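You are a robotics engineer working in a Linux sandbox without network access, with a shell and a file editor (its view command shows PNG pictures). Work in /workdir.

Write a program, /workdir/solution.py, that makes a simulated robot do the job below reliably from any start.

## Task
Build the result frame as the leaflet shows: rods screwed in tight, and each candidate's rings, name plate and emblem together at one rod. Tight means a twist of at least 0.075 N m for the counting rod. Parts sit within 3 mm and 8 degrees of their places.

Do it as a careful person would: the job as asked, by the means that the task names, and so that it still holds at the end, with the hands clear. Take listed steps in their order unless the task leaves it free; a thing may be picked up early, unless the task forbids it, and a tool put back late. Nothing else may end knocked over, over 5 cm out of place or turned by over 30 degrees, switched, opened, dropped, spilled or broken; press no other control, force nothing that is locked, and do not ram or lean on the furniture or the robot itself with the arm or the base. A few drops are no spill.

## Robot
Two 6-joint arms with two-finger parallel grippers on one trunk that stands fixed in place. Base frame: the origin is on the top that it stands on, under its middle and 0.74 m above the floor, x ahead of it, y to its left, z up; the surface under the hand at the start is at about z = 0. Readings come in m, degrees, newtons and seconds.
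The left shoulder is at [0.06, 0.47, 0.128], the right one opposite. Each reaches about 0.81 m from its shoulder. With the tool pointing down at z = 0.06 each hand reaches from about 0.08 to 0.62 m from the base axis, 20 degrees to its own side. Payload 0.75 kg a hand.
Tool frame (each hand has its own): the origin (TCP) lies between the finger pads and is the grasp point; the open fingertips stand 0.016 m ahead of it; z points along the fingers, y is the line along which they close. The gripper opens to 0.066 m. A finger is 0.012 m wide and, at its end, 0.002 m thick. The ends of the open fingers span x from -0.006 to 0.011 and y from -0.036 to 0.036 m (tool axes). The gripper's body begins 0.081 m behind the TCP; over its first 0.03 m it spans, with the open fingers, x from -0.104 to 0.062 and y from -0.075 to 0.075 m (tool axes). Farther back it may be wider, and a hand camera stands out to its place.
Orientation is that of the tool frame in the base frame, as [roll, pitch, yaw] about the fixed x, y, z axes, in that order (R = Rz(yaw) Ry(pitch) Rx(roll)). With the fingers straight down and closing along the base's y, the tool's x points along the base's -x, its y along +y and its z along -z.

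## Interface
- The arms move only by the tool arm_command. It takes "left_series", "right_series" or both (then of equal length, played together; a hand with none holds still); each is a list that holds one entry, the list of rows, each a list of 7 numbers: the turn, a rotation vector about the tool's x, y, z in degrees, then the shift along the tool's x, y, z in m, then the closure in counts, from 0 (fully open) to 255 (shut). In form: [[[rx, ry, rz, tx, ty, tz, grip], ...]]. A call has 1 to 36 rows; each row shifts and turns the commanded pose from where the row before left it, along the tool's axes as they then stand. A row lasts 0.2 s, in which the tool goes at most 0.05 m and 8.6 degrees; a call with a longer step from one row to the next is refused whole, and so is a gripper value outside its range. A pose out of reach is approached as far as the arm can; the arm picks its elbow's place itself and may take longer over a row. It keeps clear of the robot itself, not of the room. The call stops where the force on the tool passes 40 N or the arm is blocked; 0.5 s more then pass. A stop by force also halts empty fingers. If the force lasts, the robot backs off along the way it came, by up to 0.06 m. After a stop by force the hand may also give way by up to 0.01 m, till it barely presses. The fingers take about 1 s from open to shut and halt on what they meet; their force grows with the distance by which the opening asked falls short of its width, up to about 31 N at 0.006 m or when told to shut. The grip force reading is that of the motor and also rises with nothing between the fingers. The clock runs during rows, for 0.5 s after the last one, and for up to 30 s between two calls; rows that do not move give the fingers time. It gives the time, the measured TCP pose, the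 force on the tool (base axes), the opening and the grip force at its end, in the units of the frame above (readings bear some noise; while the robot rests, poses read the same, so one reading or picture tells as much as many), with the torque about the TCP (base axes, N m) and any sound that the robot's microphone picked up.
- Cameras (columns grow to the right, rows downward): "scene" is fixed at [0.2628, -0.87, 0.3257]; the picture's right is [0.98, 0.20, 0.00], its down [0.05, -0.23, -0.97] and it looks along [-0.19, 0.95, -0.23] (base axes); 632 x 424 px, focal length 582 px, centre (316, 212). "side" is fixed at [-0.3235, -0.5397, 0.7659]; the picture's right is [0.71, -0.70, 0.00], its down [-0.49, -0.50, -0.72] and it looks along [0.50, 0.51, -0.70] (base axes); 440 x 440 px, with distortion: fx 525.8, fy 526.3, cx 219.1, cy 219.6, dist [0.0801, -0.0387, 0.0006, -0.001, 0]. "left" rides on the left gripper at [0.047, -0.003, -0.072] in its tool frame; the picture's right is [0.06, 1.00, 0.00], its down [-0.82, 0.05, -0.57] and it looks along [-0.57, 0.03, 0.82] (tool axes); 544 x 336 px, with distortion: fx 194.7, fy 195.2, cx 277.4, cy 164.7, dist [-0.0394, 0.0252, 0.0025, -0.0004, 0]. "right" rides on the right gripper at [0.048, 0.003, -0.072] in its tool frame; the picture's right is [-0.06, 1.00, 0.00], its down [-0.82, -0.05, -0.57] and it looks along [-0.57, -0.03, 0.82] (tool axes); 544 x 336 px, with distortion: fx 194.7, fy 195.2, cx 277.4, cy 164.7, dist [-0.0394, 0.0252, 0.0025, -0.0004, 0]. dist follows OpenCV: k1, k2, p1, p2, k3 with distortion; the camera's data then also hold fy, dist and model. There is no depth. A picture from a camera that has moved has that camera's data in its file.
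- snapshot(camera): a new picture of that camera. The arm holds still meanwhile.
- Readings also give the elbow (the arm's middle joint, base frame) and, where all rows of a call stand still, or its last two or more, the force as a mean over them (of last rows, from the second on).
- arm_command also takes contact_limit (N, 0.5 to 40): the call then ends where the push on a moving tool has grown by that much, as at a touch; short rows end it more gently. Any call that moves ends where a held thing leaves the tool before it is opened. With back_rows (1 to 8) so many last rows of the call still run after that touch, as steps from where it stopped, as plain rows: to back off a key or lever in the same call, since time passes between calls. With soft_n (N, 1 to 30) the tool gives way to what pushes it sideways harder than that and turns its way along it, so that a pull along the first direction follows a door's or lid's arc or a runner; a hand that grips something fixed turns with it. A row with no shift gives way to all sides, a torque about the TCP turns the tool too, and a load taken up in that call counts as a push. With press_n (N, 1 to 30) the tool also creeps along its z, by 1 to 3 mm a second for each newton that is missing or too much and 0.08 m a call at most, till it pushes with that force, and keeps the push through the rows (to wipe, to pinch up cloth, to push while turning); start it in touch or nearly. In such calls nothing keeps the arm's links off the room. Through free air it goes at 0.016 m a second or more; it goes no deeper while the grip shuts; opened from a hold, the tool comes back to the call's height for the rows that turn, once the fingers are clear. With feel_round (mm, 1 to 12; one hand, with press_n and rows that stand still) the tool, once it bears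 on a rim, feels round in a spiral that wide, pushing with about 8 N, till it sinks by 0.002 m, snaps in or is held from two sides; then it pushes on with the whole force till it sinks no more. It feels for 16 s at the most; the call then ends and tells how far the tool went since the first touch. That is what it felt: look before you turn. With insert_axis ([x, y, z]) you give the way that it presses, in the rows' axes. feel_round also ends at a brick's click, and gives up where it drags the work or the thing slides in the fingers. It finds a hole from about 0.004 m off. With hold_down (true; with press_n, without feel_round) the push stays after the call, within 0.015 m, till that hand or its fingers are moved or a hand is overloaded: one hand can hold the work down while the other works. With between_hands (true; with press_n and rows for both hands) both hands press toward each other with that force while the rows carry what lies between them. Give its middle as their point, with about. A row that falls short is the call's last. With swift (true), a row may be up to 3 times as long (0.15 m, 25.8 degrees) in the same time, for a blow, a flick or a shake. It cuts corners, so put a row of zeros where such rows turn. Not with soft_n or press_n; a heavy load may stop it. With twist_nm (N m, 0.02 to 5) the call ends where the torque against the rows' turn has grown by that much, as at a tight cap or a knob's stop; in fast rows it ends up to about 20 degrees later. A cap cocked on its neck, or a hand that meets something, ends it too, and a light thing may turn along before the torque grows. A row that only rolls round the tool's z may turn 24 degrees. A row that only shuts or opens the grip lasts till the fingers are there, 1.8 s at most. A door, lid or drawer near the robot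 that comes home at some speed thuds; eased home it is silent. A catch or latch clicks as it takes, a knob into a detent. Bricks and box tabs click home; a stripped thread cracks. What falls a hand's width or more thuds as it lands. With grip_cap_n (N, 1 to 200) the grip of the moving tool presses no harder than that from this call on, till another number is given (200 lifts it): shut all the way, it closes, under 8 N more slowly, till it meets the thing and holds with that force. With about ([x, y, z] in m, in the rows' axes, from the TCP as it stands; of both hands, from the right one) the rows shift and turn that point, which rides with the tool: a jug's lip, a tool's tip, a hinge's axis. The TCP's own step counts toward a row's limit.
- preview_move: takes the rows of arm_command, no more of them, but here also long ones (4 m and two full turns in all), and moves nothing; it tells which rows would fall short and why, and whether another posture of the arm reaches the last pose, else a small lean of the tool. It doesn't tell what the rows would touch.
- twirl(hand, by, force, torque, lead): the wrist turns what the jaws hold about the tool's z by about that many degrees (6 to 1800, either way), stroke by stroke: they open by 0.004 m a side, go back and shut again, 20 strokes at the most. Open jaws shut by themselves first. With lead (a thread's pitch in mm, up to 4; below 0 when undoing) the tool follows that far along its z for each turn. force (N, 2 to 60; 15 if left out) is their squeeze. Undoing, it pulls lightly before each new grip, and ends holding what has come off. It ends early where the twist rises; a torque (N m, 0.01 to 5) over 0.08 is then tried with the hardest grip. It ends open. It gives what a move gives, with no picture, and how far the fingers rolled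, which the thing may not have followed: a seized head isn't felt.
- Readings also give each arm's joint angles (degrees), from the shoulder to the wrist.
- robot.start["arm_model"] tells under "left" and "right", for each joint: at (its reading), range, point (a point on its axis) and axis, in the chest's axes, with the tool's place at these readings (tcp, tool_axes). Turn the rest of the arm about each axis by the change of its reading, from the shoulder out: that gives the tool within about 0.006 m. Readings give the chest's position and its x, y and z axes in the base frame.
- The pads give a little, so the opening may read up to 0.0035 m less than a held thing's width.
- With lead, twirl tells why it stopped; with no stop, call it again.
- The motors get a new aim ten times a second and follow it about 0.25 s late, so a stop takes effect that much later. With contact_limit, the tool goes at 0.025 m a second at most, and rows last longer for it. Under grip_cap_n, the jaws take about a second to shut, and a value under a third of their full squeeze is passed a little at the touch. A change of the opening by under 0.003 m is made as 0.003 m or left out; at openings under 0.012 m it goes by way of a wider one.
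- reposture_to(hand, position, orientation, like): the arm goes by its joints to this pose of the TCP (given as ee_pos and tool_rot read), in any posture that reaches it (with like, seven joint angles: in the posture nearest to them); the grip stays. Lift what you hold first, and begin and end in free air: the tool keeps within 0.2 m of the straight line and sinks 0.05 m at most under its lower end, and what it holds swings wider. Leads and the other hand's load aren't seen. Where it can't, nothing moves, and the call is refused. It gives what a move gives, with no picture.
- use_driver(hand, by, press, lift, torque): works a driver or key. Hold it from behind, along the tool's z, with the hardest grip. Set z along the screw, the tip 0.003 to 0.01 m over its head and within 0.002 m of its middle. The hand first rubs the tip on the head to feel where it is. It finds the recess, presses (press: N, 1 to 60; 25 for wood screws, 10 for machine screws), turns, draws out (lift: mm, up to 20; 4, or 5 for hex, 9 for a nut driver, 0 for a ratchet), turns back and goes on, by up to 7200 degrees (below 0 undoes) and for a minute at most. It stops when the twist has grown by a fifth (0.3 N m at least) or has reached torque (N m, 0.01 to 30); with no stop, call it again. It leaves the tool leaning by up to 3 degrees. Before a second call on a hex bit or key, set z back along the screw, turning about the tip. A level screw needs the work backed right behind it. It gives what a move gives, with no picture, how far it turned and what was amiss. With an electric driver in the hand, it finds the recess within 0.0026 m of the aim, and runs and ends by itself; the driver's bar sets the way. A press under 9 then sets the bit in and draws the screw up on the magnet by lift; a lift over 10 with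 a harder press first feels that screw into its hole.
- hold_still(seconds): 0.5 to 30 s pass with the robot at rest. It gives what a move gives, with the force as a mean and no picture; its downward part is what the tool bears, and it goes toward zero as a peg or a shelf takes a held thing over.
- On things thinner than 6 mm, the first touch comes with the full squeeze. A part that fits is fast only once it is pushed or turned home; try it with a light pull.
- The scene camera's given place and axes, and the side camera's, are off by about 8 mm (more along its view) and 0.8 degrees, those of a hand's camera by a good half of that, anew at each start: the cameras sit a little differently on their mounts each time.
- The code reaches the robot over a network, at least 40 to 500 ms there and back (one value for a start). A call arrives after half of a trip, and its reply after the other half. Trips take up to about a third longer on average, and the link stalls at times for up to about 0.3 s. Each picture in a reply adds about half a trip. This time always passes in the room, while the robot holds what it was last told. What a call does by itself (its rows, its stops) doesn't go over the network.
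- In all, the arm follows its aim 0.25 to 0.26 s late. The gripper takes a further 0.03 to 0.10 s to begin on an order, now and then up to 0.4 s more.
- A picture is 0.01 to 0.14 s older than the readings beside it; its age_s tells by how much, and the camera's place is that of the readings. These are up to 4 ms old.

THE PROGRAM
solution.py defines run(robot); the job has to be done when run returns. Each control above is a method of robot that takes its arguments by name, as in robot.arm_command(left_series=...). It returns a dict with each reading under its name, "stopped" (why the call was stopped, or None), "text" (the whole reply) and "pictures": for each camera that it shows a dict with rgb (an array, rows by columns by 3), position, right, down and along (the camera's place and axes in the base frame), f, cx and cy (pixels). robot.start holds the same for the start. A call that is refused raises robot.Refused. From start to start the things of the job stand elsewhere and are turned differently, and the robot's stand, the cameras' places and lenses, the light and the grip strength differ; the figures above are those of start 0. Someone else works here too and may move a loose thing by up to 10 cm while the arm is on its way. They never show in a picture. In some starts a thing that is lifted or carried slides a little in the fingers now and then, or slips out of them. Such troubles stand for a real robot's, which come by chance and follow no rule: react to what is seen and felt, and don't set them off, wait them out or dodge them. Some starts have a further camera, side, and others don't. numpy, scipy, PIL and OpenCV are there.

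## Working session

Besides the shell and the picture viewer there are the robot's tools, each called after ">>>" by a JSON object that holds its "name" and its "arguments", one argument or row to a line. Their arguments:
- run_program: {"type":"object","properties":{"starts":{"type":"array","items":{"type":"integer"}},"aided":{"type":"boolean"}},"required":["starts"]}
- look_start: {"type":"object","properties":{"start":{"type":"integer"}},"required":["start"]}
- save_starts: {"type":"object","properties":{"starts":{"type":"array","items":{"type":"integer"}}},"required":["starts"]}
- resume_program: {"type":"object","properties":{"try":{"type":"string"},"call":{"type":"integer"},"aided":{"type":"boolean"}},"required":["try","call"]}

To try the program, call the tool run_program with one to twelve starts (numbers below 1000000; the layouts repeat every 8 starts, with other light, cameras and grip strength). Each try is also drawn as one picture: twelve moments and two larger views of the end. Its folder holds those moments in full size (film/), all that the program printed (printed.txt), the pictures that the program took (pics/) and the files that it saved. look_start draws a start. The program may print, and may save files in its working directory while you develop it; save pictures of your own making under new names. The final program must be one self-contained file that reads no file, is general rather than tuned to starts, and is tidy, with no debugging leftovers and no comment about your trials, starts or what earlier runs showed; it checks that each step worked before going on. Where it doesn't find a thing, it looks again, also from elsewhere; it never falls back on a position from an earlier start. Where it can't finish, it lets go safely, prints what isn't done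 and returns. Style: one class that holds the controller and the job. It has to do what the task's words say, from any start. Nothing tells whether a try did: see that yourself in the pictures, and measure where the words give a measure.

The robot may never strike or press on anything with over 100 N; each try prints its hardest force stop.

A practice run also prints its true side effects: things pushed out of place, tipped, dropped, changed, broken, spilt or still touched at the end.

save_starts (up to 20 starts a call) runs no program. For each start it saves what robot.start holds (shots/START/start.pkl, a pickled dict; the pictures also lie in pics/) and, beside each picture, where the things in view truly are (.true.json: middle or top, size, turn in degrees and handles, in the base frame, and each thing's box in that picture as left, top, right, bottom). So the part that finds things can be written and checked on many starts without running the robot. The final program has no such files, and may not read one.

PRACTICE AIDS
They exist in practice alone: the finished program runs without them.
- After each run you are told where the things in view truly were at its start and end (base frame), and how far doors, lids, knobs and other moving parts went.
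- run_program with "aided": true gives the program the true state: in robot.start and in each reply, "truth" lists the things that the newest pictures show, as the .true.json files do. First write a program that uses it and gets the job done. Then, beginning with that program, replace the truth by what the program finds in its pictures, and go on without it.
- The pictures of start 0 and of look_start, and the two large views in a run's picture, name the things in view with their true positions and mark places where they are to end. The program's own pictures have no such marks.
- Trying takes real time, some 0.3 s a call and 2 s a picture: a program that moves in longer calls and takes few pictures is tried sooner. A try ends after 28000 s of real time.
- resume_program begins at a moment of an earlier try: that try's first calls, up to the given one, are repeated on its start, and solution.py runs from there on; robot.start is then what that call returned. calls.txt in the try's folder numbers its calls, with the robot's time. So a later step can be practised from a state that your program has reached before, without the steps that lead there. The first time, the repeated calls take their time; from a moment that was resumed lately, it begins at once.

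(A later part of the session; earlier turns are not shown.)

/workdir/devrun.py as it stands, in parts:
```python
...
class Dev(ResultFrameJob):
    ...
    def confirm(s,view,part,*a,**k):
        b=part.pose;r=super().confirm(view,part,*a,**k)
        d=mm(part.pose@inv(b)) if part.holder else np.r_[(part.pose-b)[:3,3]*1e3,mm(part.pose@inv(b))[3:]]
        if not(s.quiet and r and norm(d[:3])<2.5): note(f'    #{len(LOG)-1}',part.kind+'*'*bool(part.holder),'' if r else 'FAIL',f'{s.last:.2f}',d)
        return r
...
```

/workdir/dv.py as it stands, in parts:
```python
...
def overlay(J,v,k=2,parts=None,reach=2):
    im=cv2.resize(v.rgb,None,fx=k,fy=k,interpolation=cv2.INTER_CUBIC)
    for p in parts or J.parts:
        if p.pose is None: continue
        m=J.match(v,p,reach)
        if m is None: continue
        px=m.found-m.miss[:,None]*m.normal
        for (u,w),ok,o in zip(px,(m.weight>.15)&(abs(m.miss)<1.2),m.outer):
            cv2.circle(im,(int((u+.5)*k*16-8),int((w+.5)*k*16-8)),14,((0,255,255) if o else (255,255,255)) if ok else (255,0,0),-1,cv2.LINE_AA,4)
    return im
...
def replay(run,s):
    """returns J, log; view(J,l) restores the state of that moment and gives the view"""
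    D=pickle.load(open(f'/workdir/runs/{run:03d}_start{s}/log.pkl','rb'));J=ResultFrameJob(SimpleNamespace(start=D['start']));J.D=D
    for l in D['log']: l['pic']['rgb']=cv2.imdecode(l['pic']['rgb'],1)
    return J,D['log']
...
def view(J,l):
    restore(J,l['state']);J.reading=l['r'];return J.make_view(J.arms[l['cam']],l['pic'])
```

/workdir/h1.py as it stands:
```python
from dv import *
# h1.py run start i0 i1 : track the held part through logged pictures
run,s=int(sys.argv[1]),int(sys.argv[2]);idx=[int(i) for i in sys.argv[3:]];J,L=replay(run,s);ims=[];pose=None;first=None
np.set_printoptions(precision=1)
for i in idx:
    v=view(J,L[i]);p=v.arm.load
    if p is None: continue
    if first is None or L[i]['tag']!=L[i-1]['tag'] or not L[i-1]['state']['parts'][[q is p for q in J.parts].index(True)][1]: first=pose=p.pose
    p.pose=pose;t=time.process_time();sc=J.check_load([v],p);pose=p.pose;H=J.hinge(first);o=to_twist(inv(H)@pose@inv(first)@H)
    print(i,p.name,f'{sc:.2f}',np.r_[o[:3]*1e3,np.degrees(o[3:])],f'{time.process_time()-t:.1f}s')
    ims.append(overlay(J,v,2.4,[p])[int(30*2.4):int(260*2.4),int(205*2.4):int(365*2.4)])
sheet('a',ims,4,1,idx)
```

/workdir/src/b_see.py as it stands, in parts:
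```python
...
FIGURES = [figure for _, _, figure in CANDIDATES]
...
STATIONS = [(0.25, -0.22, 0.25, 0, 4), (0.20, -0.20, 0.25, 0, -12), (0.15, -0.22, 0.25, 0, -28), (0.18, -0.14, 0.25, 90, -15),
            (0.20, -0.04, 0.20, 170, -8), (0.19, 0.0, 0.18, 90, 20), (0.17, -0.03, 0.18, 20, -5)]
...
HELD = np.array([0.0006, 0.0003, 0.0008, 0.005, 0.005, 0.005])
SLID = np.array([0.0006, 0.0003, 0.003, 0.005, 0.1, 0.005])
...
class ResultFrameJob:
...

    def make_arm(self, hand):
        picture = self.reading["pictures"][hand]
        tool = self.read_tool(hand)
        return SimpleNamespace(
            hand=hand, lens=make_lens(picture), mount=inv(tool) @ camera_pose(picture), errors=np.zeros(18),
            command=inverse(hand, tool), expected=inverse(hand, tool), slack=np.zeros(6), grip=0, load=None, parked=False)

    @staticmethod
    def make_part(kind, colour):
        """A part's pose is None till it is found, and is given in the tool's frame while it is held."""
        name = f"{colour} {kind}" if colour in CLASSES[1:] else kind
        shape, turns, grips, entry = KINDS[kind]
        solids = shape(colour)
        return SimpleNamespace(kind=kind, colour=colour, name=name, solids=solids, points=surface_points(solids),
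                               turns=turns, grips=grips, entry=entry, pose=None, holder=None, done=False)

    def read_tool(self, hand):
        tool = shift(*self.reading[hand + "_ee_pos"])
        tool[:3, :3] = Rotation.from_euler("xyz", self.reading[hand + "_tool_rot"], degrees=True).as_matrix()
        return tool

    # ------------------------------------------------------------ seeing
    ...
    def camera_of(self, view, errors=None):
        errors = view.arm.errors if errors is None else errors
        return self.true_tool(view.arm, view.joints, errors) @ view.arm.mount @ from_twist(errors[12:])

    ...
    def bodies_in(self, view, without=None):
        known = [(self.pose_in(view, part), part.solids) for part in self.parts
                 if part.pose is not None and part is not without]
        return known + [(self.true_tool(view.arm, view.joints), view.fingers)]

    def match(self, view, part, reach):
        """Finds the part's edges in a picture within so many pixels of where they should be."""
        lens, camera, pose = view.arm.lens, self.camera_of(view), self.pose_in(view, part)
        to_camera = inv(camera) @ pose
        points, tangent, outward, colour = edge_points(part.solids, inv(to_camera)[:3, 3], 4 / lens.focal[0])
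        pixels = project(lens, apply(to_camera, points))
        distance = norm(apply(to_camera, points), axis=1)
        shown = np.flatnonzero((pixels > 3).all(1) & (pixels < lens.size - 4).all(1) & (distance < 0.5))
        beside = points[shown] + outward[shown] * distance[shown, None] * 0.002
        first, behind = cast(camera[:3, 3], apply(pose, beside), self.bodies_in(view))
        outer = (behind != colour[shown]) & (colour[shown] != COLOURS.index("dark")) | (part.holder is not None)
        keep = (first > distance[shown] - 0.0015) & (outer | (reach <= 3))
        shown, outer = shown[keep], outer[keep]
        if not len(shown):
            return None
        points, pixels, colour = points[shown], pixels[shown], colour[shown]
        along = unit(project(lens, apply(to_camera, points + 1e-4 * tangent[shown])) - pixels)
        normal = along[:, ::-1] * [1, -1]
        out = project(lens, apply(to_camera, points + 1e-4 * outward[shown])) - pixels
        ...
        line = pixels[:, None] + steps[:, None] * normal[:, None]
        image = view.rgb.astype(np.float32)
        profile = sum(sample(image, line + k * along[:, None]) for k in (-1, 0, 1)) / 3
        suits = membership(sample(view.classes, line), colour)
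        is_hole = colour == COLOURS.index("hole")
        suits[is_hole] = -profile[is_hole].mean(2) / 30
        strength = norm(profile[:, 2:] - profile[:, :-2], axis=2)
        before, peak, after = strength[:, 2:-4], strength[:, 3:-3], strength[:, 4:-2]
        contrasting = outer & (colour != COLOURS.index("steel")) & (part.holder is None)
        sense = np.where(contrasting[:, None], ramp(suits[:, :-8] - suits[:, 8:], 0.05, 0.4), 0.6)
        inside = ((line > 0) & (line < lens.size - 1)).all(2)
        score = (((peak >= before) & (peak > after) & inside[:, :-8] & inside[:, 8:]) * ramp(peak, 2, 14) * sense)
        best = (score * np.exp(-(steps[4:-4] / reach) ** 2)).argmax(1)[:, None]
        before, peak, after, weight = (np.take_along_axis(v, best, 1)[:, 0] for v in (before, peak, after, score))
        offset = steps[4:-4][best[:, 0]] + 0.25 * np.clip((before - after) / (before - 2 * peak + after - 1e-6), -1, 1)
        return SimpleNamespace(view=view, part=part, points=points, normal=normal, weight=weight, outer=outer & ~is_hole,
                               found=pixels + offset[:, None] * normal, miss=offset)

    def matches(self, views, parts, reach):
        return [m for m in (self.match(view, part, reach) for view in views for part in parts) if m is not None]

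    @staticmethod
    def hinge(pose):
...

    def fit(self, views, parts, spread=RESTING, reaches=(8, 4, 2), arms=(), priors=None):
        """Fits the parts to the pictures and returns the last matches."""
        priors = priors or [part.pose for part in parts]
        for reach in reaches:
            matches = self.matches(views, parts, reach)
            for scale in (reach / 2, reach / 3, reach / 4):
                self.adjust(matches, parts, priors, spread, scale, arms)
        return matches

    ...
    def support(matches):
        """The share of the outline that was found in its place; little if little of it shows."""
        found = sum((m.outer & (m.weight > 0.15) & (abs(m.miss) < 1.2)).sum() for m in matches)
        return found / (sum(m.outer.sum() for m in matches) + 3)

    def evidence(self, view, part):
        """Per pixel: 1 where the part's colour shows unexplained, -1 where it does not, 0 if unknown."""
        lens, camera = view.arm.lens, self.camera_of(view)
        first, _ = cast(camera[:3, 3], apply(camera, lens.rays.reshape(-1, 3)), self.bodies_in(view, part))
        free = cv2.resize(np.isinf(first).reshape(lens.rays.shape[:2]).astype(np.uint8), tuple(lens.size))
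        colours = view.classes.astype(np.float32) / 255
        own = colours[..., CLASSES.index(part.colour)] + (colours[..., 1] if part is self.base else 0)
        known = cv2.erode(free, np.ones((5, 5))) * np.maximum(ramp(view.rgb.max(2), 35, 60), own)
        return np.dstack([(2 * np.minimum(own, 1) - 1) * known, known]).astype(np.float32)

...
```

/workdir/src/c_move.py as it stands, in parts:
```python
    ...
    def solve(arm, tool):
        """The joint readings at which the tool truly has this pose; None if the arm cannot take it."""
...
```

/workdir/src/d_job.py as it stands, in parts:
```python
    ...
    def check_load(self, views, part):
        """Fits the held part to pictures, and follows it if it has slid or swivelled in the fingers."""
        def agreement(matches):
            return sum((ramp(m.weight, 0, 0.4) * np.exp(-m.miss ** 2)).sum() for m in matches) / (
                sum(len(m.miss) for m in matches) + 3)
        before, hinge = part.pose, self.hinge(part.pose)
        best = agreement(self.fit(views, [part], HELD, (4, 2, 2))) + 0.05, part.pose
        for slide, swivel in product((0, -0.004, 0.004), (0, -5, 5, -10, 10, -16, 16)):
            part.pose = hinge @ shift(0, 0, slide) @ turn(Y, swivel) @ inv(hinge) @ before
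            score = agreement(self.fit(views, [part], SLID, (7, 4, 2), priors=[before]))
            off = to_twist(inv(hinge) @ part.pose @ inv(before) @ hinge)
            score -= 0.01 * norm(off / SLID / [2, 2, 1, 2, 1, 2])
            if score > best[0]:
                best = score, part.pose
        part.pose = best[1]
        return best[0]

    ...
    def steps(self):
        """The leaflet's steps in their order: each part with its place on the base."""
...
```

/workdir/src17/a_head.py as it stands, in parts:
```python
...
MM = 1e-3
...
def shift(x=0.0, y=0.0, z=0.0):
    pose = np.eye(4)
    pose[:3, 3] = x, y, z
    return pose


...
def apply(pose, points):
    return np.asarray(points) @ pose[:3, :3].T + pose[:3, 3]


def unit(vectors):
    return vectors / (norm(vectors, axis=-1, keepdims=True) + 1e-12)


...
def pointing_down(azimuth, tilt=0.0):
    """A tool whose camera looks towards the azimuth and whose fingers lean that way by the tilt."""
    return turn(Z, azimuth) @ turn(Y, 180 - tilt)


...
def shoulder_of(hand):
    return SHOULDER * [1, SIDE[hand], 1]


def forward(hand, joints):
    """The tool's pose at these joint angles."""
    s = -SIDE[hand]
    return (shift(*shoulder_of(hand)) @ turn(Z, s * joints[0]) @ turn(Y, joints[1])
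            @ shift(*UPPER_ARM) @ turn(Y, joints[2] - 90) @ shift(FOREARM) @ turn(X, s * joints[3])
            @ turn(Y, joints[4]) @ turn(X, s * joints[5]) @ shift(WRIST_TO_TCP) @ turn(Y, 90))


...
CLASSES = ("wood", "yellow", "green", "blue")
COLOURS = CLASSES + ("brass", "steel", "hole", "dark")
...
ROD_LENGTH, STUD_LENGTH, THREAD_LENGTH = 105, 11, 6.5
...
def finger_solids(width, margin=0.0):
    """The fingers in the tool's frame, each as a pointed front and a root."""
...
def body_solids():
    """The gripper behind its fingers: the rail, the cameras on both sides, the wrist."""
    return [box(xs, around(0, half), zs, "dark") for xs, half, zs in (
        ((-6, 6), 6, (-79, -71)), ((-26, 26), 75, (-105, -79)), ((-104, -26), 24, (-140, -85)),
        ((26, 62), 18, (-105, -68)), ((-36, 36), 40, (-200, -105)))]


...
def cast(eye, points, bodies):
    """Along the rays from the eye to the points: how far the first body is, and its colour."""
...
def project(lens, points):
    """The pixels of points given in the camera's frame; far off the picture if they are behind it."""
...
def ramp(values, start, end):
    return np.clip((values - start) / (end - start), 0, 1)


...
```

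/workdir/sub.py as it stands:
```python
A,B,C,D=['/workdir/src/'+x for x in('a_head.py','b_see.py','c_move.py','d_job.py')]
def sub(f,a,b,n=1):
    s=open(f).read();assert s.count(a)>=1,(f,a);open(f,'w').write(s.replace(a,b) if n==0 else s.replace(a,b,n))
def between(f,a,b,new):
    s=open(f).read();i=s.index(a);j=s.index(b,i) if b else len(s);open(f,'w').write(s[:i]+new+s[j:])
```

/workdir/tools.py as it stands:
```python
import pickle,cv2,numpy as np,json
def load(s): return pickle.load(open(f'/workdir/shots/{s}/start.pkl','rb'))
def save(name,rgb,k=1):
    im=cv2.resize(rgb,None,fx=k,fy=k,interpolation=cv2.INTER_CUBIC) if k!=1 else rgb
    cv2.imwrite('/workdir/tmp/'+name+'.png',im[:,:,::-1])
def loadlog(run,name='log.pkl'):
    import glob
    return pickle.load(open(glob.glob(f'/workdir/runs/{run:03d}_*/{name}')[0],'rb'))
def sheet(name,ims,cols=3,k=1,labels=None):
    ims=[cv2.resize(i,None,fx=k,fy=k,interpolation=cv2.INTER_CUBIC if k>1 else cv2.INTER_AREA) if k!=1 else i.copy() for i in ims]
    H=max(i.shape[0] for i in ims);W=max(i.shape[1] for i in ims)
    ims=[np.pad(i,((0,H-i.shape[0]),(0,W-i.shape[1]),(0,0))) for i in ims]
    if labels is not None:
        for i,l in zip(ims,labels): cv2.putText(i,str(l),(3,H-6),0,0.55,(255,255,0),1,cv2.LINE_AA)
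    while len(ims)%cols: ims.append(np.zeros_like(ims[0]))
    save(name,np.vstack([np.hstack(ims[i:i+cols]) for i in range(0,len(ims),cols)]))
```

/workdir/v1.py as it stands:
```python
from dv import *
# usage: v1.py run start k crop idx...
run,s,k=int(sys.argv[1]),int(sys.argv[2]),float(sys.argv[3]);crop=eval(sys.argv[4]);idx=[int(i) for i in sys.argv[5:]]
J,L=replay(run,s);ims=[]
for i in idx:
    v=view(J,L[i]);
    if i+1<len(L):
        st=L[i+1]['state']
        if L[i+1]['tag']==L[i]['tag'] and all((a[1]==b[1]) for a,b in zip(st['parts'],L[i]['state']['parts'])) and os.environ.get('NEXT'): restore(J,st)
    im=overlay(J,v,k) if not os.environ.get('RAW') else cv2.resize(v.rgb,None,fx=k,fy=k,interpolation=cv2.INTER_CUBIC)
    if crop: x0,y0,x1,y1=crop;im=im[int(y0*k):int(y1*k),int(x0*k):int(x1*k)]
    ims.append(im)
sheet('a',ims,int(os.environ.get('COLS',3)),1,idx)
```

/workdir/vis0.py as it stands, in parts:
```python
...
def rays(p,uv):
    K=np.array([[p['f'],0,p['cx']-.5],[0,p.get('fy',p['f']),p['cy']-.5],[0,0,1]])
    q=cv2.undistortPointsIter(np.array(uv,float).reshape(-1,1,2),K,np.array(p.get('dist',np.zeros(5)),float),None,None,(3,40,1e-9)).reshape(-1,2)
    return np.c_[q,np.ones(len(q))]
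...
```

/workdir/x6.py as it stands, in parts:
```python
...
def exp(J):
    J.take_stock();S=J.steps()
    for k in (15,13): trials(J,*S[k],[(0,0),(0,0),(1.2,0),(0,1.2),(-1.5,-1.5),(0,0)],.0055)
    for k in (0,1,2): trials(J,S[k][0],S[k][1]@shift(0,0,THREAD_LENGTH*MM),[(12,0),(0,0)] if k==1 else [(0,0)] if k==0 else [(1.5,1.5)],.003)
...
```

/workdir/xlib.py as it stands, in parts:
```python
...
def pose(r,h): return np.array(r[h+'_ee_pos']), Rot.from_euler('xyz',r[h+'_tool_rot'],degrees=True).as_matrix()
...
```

```bash
cd /workdir && cat > k2.py <<'E'
from dv import *
np.set_printoptions(precision=2)
K=np.array([43,265,227,10.4,37.1,10.4])
for s in (0,2,4,5,6,7):
  J,L=replay(17,s);T=J.D['trace'];R=[]
  for h,q0,c0,s0,qt,c1,s1,q1,r,n in T:
    P=lambda q:apply(forward(h,q),[0,0,.035])*1e3
    d=P(qt)-P(q0);e=P(q1)-P(qt)
    if r and -18<d[2]<-7 and norm(d[:2])<2 and e[2]>4:
        Jm=np.array([P(q1+.01*x)-P(q1) for x in np.eye(6)]).T;C=Jm@np.diag(1/K)@Jm.T;out=unit((P(q1)-shoulder_of(h)*1e3)*[1,1,0])
        R.append([e@out/e[2],C[:,2]@out/C[2,2],C[2,2]/np.radians(.01)**2/1e3,q1[4],*(q1-qt)[[1,2,4]]/e[2],*(Jm[2]/K/C[2,2]*.01)[[1,2,4]]])
  R=np.array(R)
  if len(R):
    for w in np.unique((R[:,1]*3).round()): m=(R[:,1]*3).round()==w;print(s,m.sum(),'seen ratio,model ratio,Czz,q5 | dq seen | dq model',R[m].mean(0))
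E
python k2.py
```

```text
0 1 seen ratio,model ratio,Czz,q5 | dq seen | dq model [ 0.01  0.13  1.32 96.18 -0.1  -0.02  0.05 -0.08 -0.05  0.05]
0 1 seen ratio,model ratio,Czz,q5 | dq seen | dq model [ 0.52  0.49  2.09 63.13 -0.07 -0.03 -0.07 -0.06 -0.04 -0.05]
0 11 seen ratio,model ratio,Czz,q5 | dq seen | dq model [ 0.51  0.7   1.19 57.26 -0.09 -0.06 -0.01 -0.08 -0.07 -0.05]
2 2 seen ratio,model ratio,Czz,q5 | dq seen | dq model [ 0.28  0.41  1.93 74.03 -0.08 -0.03 -0.02 -0.06 -0.05 -0.04]
2 8 seen ratio,model ratio,Czz,q5 | dq seen | dq model [ 0.35  0.59  1.69 57.74 -0.06 -0.09  0.04 -0.06 -0.06 -0.06]
4 3 seen ratio,model ratio,Czz,q5 | dq seen | dq model [ 0.28  0.07  1.07 95.91 -0.06 -0.1   0.05 -0.09 -0.06  0.05]
4 18 seen ratio,model ratio,Czz,q5 | dq seen | dq model [ 0.21  0.39  2.04 67.93 -0.06 -0.07  0.02 -0.06 -0.05 -0.05]
4 4 seen ratio,model ratio,Czz,q5 | dq seen | dq model [ 0.53  0.57  1.66 58.71 -0.06 -0.07 -0.02 -0.07 -0.05 -0.05]
4 8 seen ratio,model ratio,Czz,q5 | dq seen | dq model [ 0.45  0.87  1.56 21.67 -0.1  -0.04 -0.   -0.06 -0.06 -0.11]
5 8 seen ratio,model ratio,Czz,q5 | dq seen | dq model [ 0.08  0.08  1.21 97.21 -0.08 -0.07  0.05 -0.08 -0.05  0.05]
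5 13 seen ratio,model ratio,Czz,q5 | dq seen | dq model [ 0.23  0.33  1.7  84.28 -0.07 -0.07  0.03 -0.07 -0.05 -0.  ]
5 5 seen ratio,model ratio,Czz,q5 | dq seen | dq model [ 0.26  0.65  1.31 59.73 -0.11 -0.03  0.   -0.08 -0.06 -0.05]
6 6 seen ratio,model ratio,Czz,q5 | dq seen | dq model [ 0.36  0.34  1.79 82.79 -0.03 -0.13  0.05 -0.07 -0.04 -0.01]
6 19 seen ratio,model ratio,Czz,q5 | dq seen | dq model [ 0.34  0.62  1.98 45.52 -0.08 -0.05  0.01 -0.06 -0.05 -0.07]
7 1 seen ratio,model ratio,Czz,q5 | dq seen | dq model [ 0.04 -0.07  0.95 96.75 -0.05 -0.12  0.14 -0.09 -0.06  0.1 ]
7 22 seen ratio,model ratio,Czz,q5 | dq seen | dq model [ 0.27  0.34  1.64 81.22 -0.06 -0.08  0.02 -0.07 -0.05 -0.01]
7 8 seen ratio,model ratio,Czz,q5 | dq seen | dq model [ 0.31  0.59  1.25 63.69 -0.1  -0.04  0.02 -0.08 -0.06 -0.03]
```

```bash
cd /workdir
RAW=1 COLS=3 python v1.py 17 1 1 None 0 1 2 67 68 69; python sm.py 17 5 6 7 | grep -E 'plan|SEARCH'
```

```text
 plan left tilt -15 az 7 -76 score 15.7 at [207.5 490.5 0 ] cpu 1.2
 SEARCH yellow ring True 1 pics (array([317.2, 368.9, 0 ]), 0)
 plan left tilt 0 az -104 -151 score 17.2 at [317.2 368.9 0 ] cpu 1.6
 plan left tilt 0 az -144 -151 score 17.2 at [184.4 230.4 0 ] cpu 1.8
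 SEARCH yellow ring True 1 pics (array([251.4, 412.2, 0 ]), 0)
 plan left tilt 0 az -24 -76 score 16.7 at [251.4 412.2 0 ] cpu 1.5
```

View /workdir/tmp/a.png

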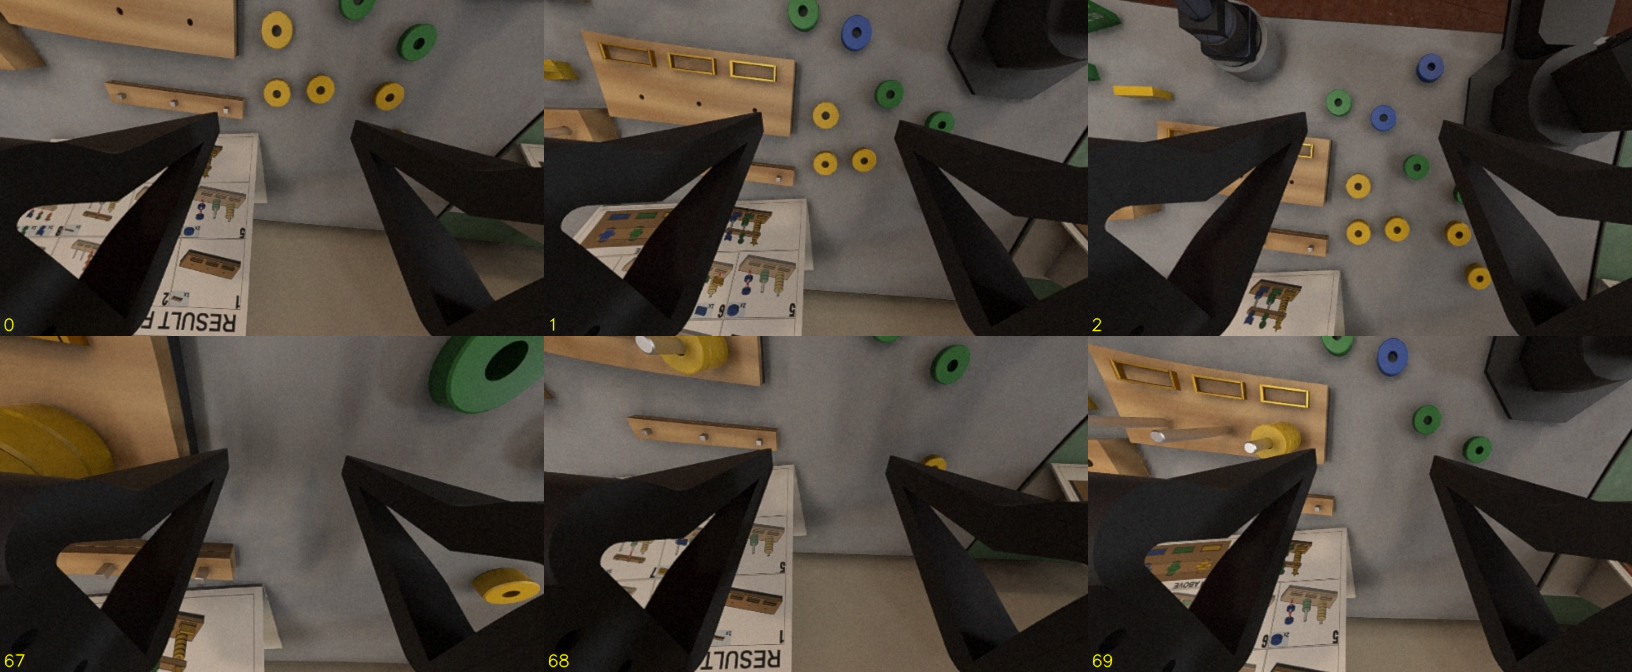

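```bash
cd /workdir && cat > cov.py <<'E'
from dv import *
J,L=replay(17,1);v=view(J,L[20]);arm=J.arms['right'];arm.errors*=0
for p in J.parts: p.pose=None
G=np.stack(np.meshgrid(np.arange(-.06,.451,.03),np.arange(-.60,.01,.03),indexing='ij'),-1);P=np.c_[G.reshape(-1,2),np.full(G[...,0].size,.012)]
def cover(st):
    x,y,z,az,t=st;T=shift(x,y,z)@pointing_down(az,t);q=J.solve(arm,T)
    if q is None or q[2]>150 or q[2]<35: return None
    C=T@arm.mount;ok=np.ones(len(P),bool)
    for d in((.02,0,0),(-.02,0,0),(0,.02,0),(0,-.02,0)):
        px=project(arm.lens,apply(inv(C),P+d));f,_=cast(C[:3,3],P+d,[(T,finger_solids(.066,1.2)+body_solids()),(np.eye(4),J.room)])
        ok&=(px>5).all(1)&(px<arm.lens.size-5).all(1)&(f>norm(P+d-C[:3,3],axis=1))
    return ok&(norm(P-C[:3,3],axis=1)<.44)
def show(c): print('\n'.join(''.join(str(min(int(k),9)) for k in r) for r in c.reshape(G.shape[:2])[::-1]))
c=sum(cover(s).astype(int) for s in STATIONS if cover(s) is not None);show(c)
cand=[(x,y,z,az,t) for x in(.1,.15,.2,.25,.3,.35) for y in(-.45,-.38,-.3,-.22) for z in(.24,) for az in(0,-45,-90,-135,180) for t in(0,15)]
cv={s:cover(s) for s in cand};cv={s:k for s,k in cv.items() if k is not None}
for _ in range(3):
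    s=max(cv,key=lambda s:(cv[s]*(3*(c==0)+(c==1))).sum());c=c+cv[s];print(s,J.solve(arm,shift(*s[:3])@pointing_down(*s[3:])).round())
show(c)
E
python cov.py
```

```text
000000000000000000000
000000000200000000000
000000001234444422111
000010001234444421112
000011112344444431222
000111112245544431223
000111111234554432444
000122111234556634444
000122222245555544444
000001111134555544444
000000011233445434444
000000001233433322445
000000000332322222233
000000000111222212200
000000000111222212000
000000001111222212000
000000011111222222000
000000100000111121000
(0.3, -0.38, 0.24, -45, 15) [ 32. -23. 112. -15.  88.  77.]
(0.25, -0.38, 0.24, -90, 0) [ 25. -28. 115.  -0.  94. 115.]
(0.1, -0.22, 0.24, -135, 0) [  81.  -20.  108.    0.   92. -144.]
111112222100000000000
111112222300000000000
111111223334444422111
211121223334444421112
122123434344444431222
122334443345544431223
222344433434554432444
222355333444556634444
222344444456555544444
222202333345655544444
220000023444555434444
200000002444544322445
000000000543433322233
000000000322333323200
000000000322333323000
000000003322333323000
000000023322333333000
000000212211211232100
```

```bash
cd /workdir && python - <<'E'
from sub import *
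sub(B,'''    def match(self, view, part, reach):
        """Finds the part's edges in a picture within so many pixels of where they should be."""''','''    def match(self, view, part, reach, plain):
        """Finds the part's edges in a picture within so many pixels of where they should be. Unless any
        plain edge will do, its outline must have its colour on the inside."""''')
sub(B,'''(colour[shown] != COLOURS.index("dark")) | (part.holder is not None)''','''(colour[shown] != COLOURS.index("dark")) | plain''')
sub(B,'''& (part.holder is None)
''','''& (not plain)
''')
sub(B,'''    def matches(self, views, parts, reach):
        return [m for m in (self.match(view, part, reach) for view in views for part in parts) if m is not None]

''','')
sub(B,'arms=(), priors=None):','arms=(), priors=None, plain=False):')
sub(B,'''            matches = self.matches(views, parts, reach)
''','''            matches = [m for view, part in product(views, parts) if (m := self.match(view, part, reach, plain))]
''')
sub(B,'''    def evidence(self''','''    @staticmethod
    def agreement(matches):
        """How closely all the edges were found, from 0 to 1."""
        found = sum((ramp(m.weight, 0, 0.4) * np.exp(-m.miss ** 2)).sum() for m in matches)
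        return found / (sum(len(m.miss) for m in matches) + 3)

    def evidence(self''')
between(D,'        def agreement(matches)','        before, hinge','')
sub(D,'agreement(self.fit(views, [part], HELD, (4, 2, 2)))','self.agreement(self.fit(views, [part], HELD, (4, 2, 2), plain=True))')
sub(D,'agreement(self.fit(views, [part], SLID, (7, 4, 2), priors=[before]))','self.agreement(self.fit(views, [part], SLID, (7, 4, 2), priors=[before], plain=True))')
sub('dv.py','J.match(v,p,reach)','J.match(v,p,reach,p.holder is not None)')
E
cat > se1.py <<'E'
from dv import *
SEAT=np.array([.0006,.0006,.0003,.003,.003,.01])
def inside(J,v,p):
    C=J.camera_of(v);rays=apply(C,v.arm.lens.rays.reshape(-1,3));f0,_=cast(C[:3,3],rays,J.bodies_in(v,p));f1,c=cast(C[:3,3],rays,[(p.pose,p.solids)])
    m=(f1<f0)&(c==COLOURS.index(p.colour))
    if p.colour not in CLASSES or not m.any(): return -1
    return (v.classes[1::4,1::4,CLASSES.index(p.colour)].ravel()[m]/255).mean()
R={}
for run,s in [(17,2),(17,4),(17,5),(17,6),(17,7),(15,3)]:
    J,L=replay(run,s);S=J.steps();M=J.D['marks']
    for k,m in enumerate(M):
        I=[i for i,l in enumerate(L) if l['call']>m['call'] and (k+1==len(M) or l['call']<=M[k+1]['call'])];p,pl=S[k]
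        j=[q is p for q in J.parts].index(True);I=[i for a,i in zip(I,I[1:]) if L[a]['state']['parts'][j][1] and not L[i]['state']['parts'][j][1]]
        if not I: continue
        v=view(J,L[I[0]]);up=shift(0,0,THREAD_LENGTH*MM*(p.kind=='rod'));p.pose=J.base.pose@pl@up;J.confirm([v],J.base)
        def test(p,pl):
            p.pose=J.base.pose@pl@up;a=J.agreement(J.fit([v],[p],SEAT,(4,2,2),plain=True));c=inside(J,v,p);q=p.pose;p.pose=J.base.pose@pl@up;b=J.support(J.fit([v],[p],SEAT,(4,2,2)));return a,b,c
        kind='emblem' if p.kind in FIGURES else p.kind
        R.setdefault((kind,1),[]).append(test(p,pl))
        if k+1<20 and S[k+1][0].kind in ((p.kind,) if kind!='emblem' else FIGURES): R.setdefault((kind,0),[]).append(test(*S[k+1]))
np.set_printoptions(precision=2)
for k in sorted(R): a=np.array(R[k]);print(k,len(a),'agree',np.percentile(a[:,0],[0,10,50,90,100]),'supp',np.percentile(a[:,1],[0,10,50,90,100]),'col',np.percentile(a[:,2],[0,10,50,90,100]))
E
python se1.py
```

```text
('bar', 1) 3 agree [0.79 0.79 0.79 0.81 0.82] supp [0.89 0.91 0.97 0.97 0.97] col [0.98 0.98 1.   1.   1.  ]
('emblem', 0) 6 agree [0. 0. 0. 0. 0.] supp [0. 0. 0. 0. 0.] col [-1. -1. -1. -1. -1.]
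('emblem', 1) 9 agree [0.64 0.65 0.69 0.83 0.86] supp [0.61 0.67 0.78 0.86 0.95] col [0.45 0.63 0.83 0.89 0.9 ]
('plate', 0) 6 agree [0.   0.12 0.32 0.56 0.64] supp [0. 0. 0. 0. 0.] col [-1.  -0.5  0.   0.   0. ]
('plate', 1) 9 agree [0.65 0.74 0.8  0.85 0.86] supp [0.48 0.67 0.88 0.93 0.95] col [0.78 0.84 0.94 1.   1.  ]
('ring', 0) 54 agree [0.   0.21 0.37 0.46 0.52] supp [0.   0.   0.16 0.27 0.35] col [-1.    0.    0.79  0.87  0.9 ]
('ring', 1) 60 agree [0.44 0.6  0.72 0.84 0.88] supp [0.62 0.75 0.84 0.9  0.94] col [0.8  0.88 0.97 1.   1.  ]
('rod', 0) 12 agree [0.   0.   0.   0.28 0.32] supp [0.   0.   0.   0.41 0.5 ] col [-1. -1. -1. -1. -1.]
('rod', 1) 18 agree [0.47 0.53 0.7  0.79 0.82] supp [0.41 0.64 0.8  0.9  0.94] col [-1. -1. -1. -1. -1.]
```

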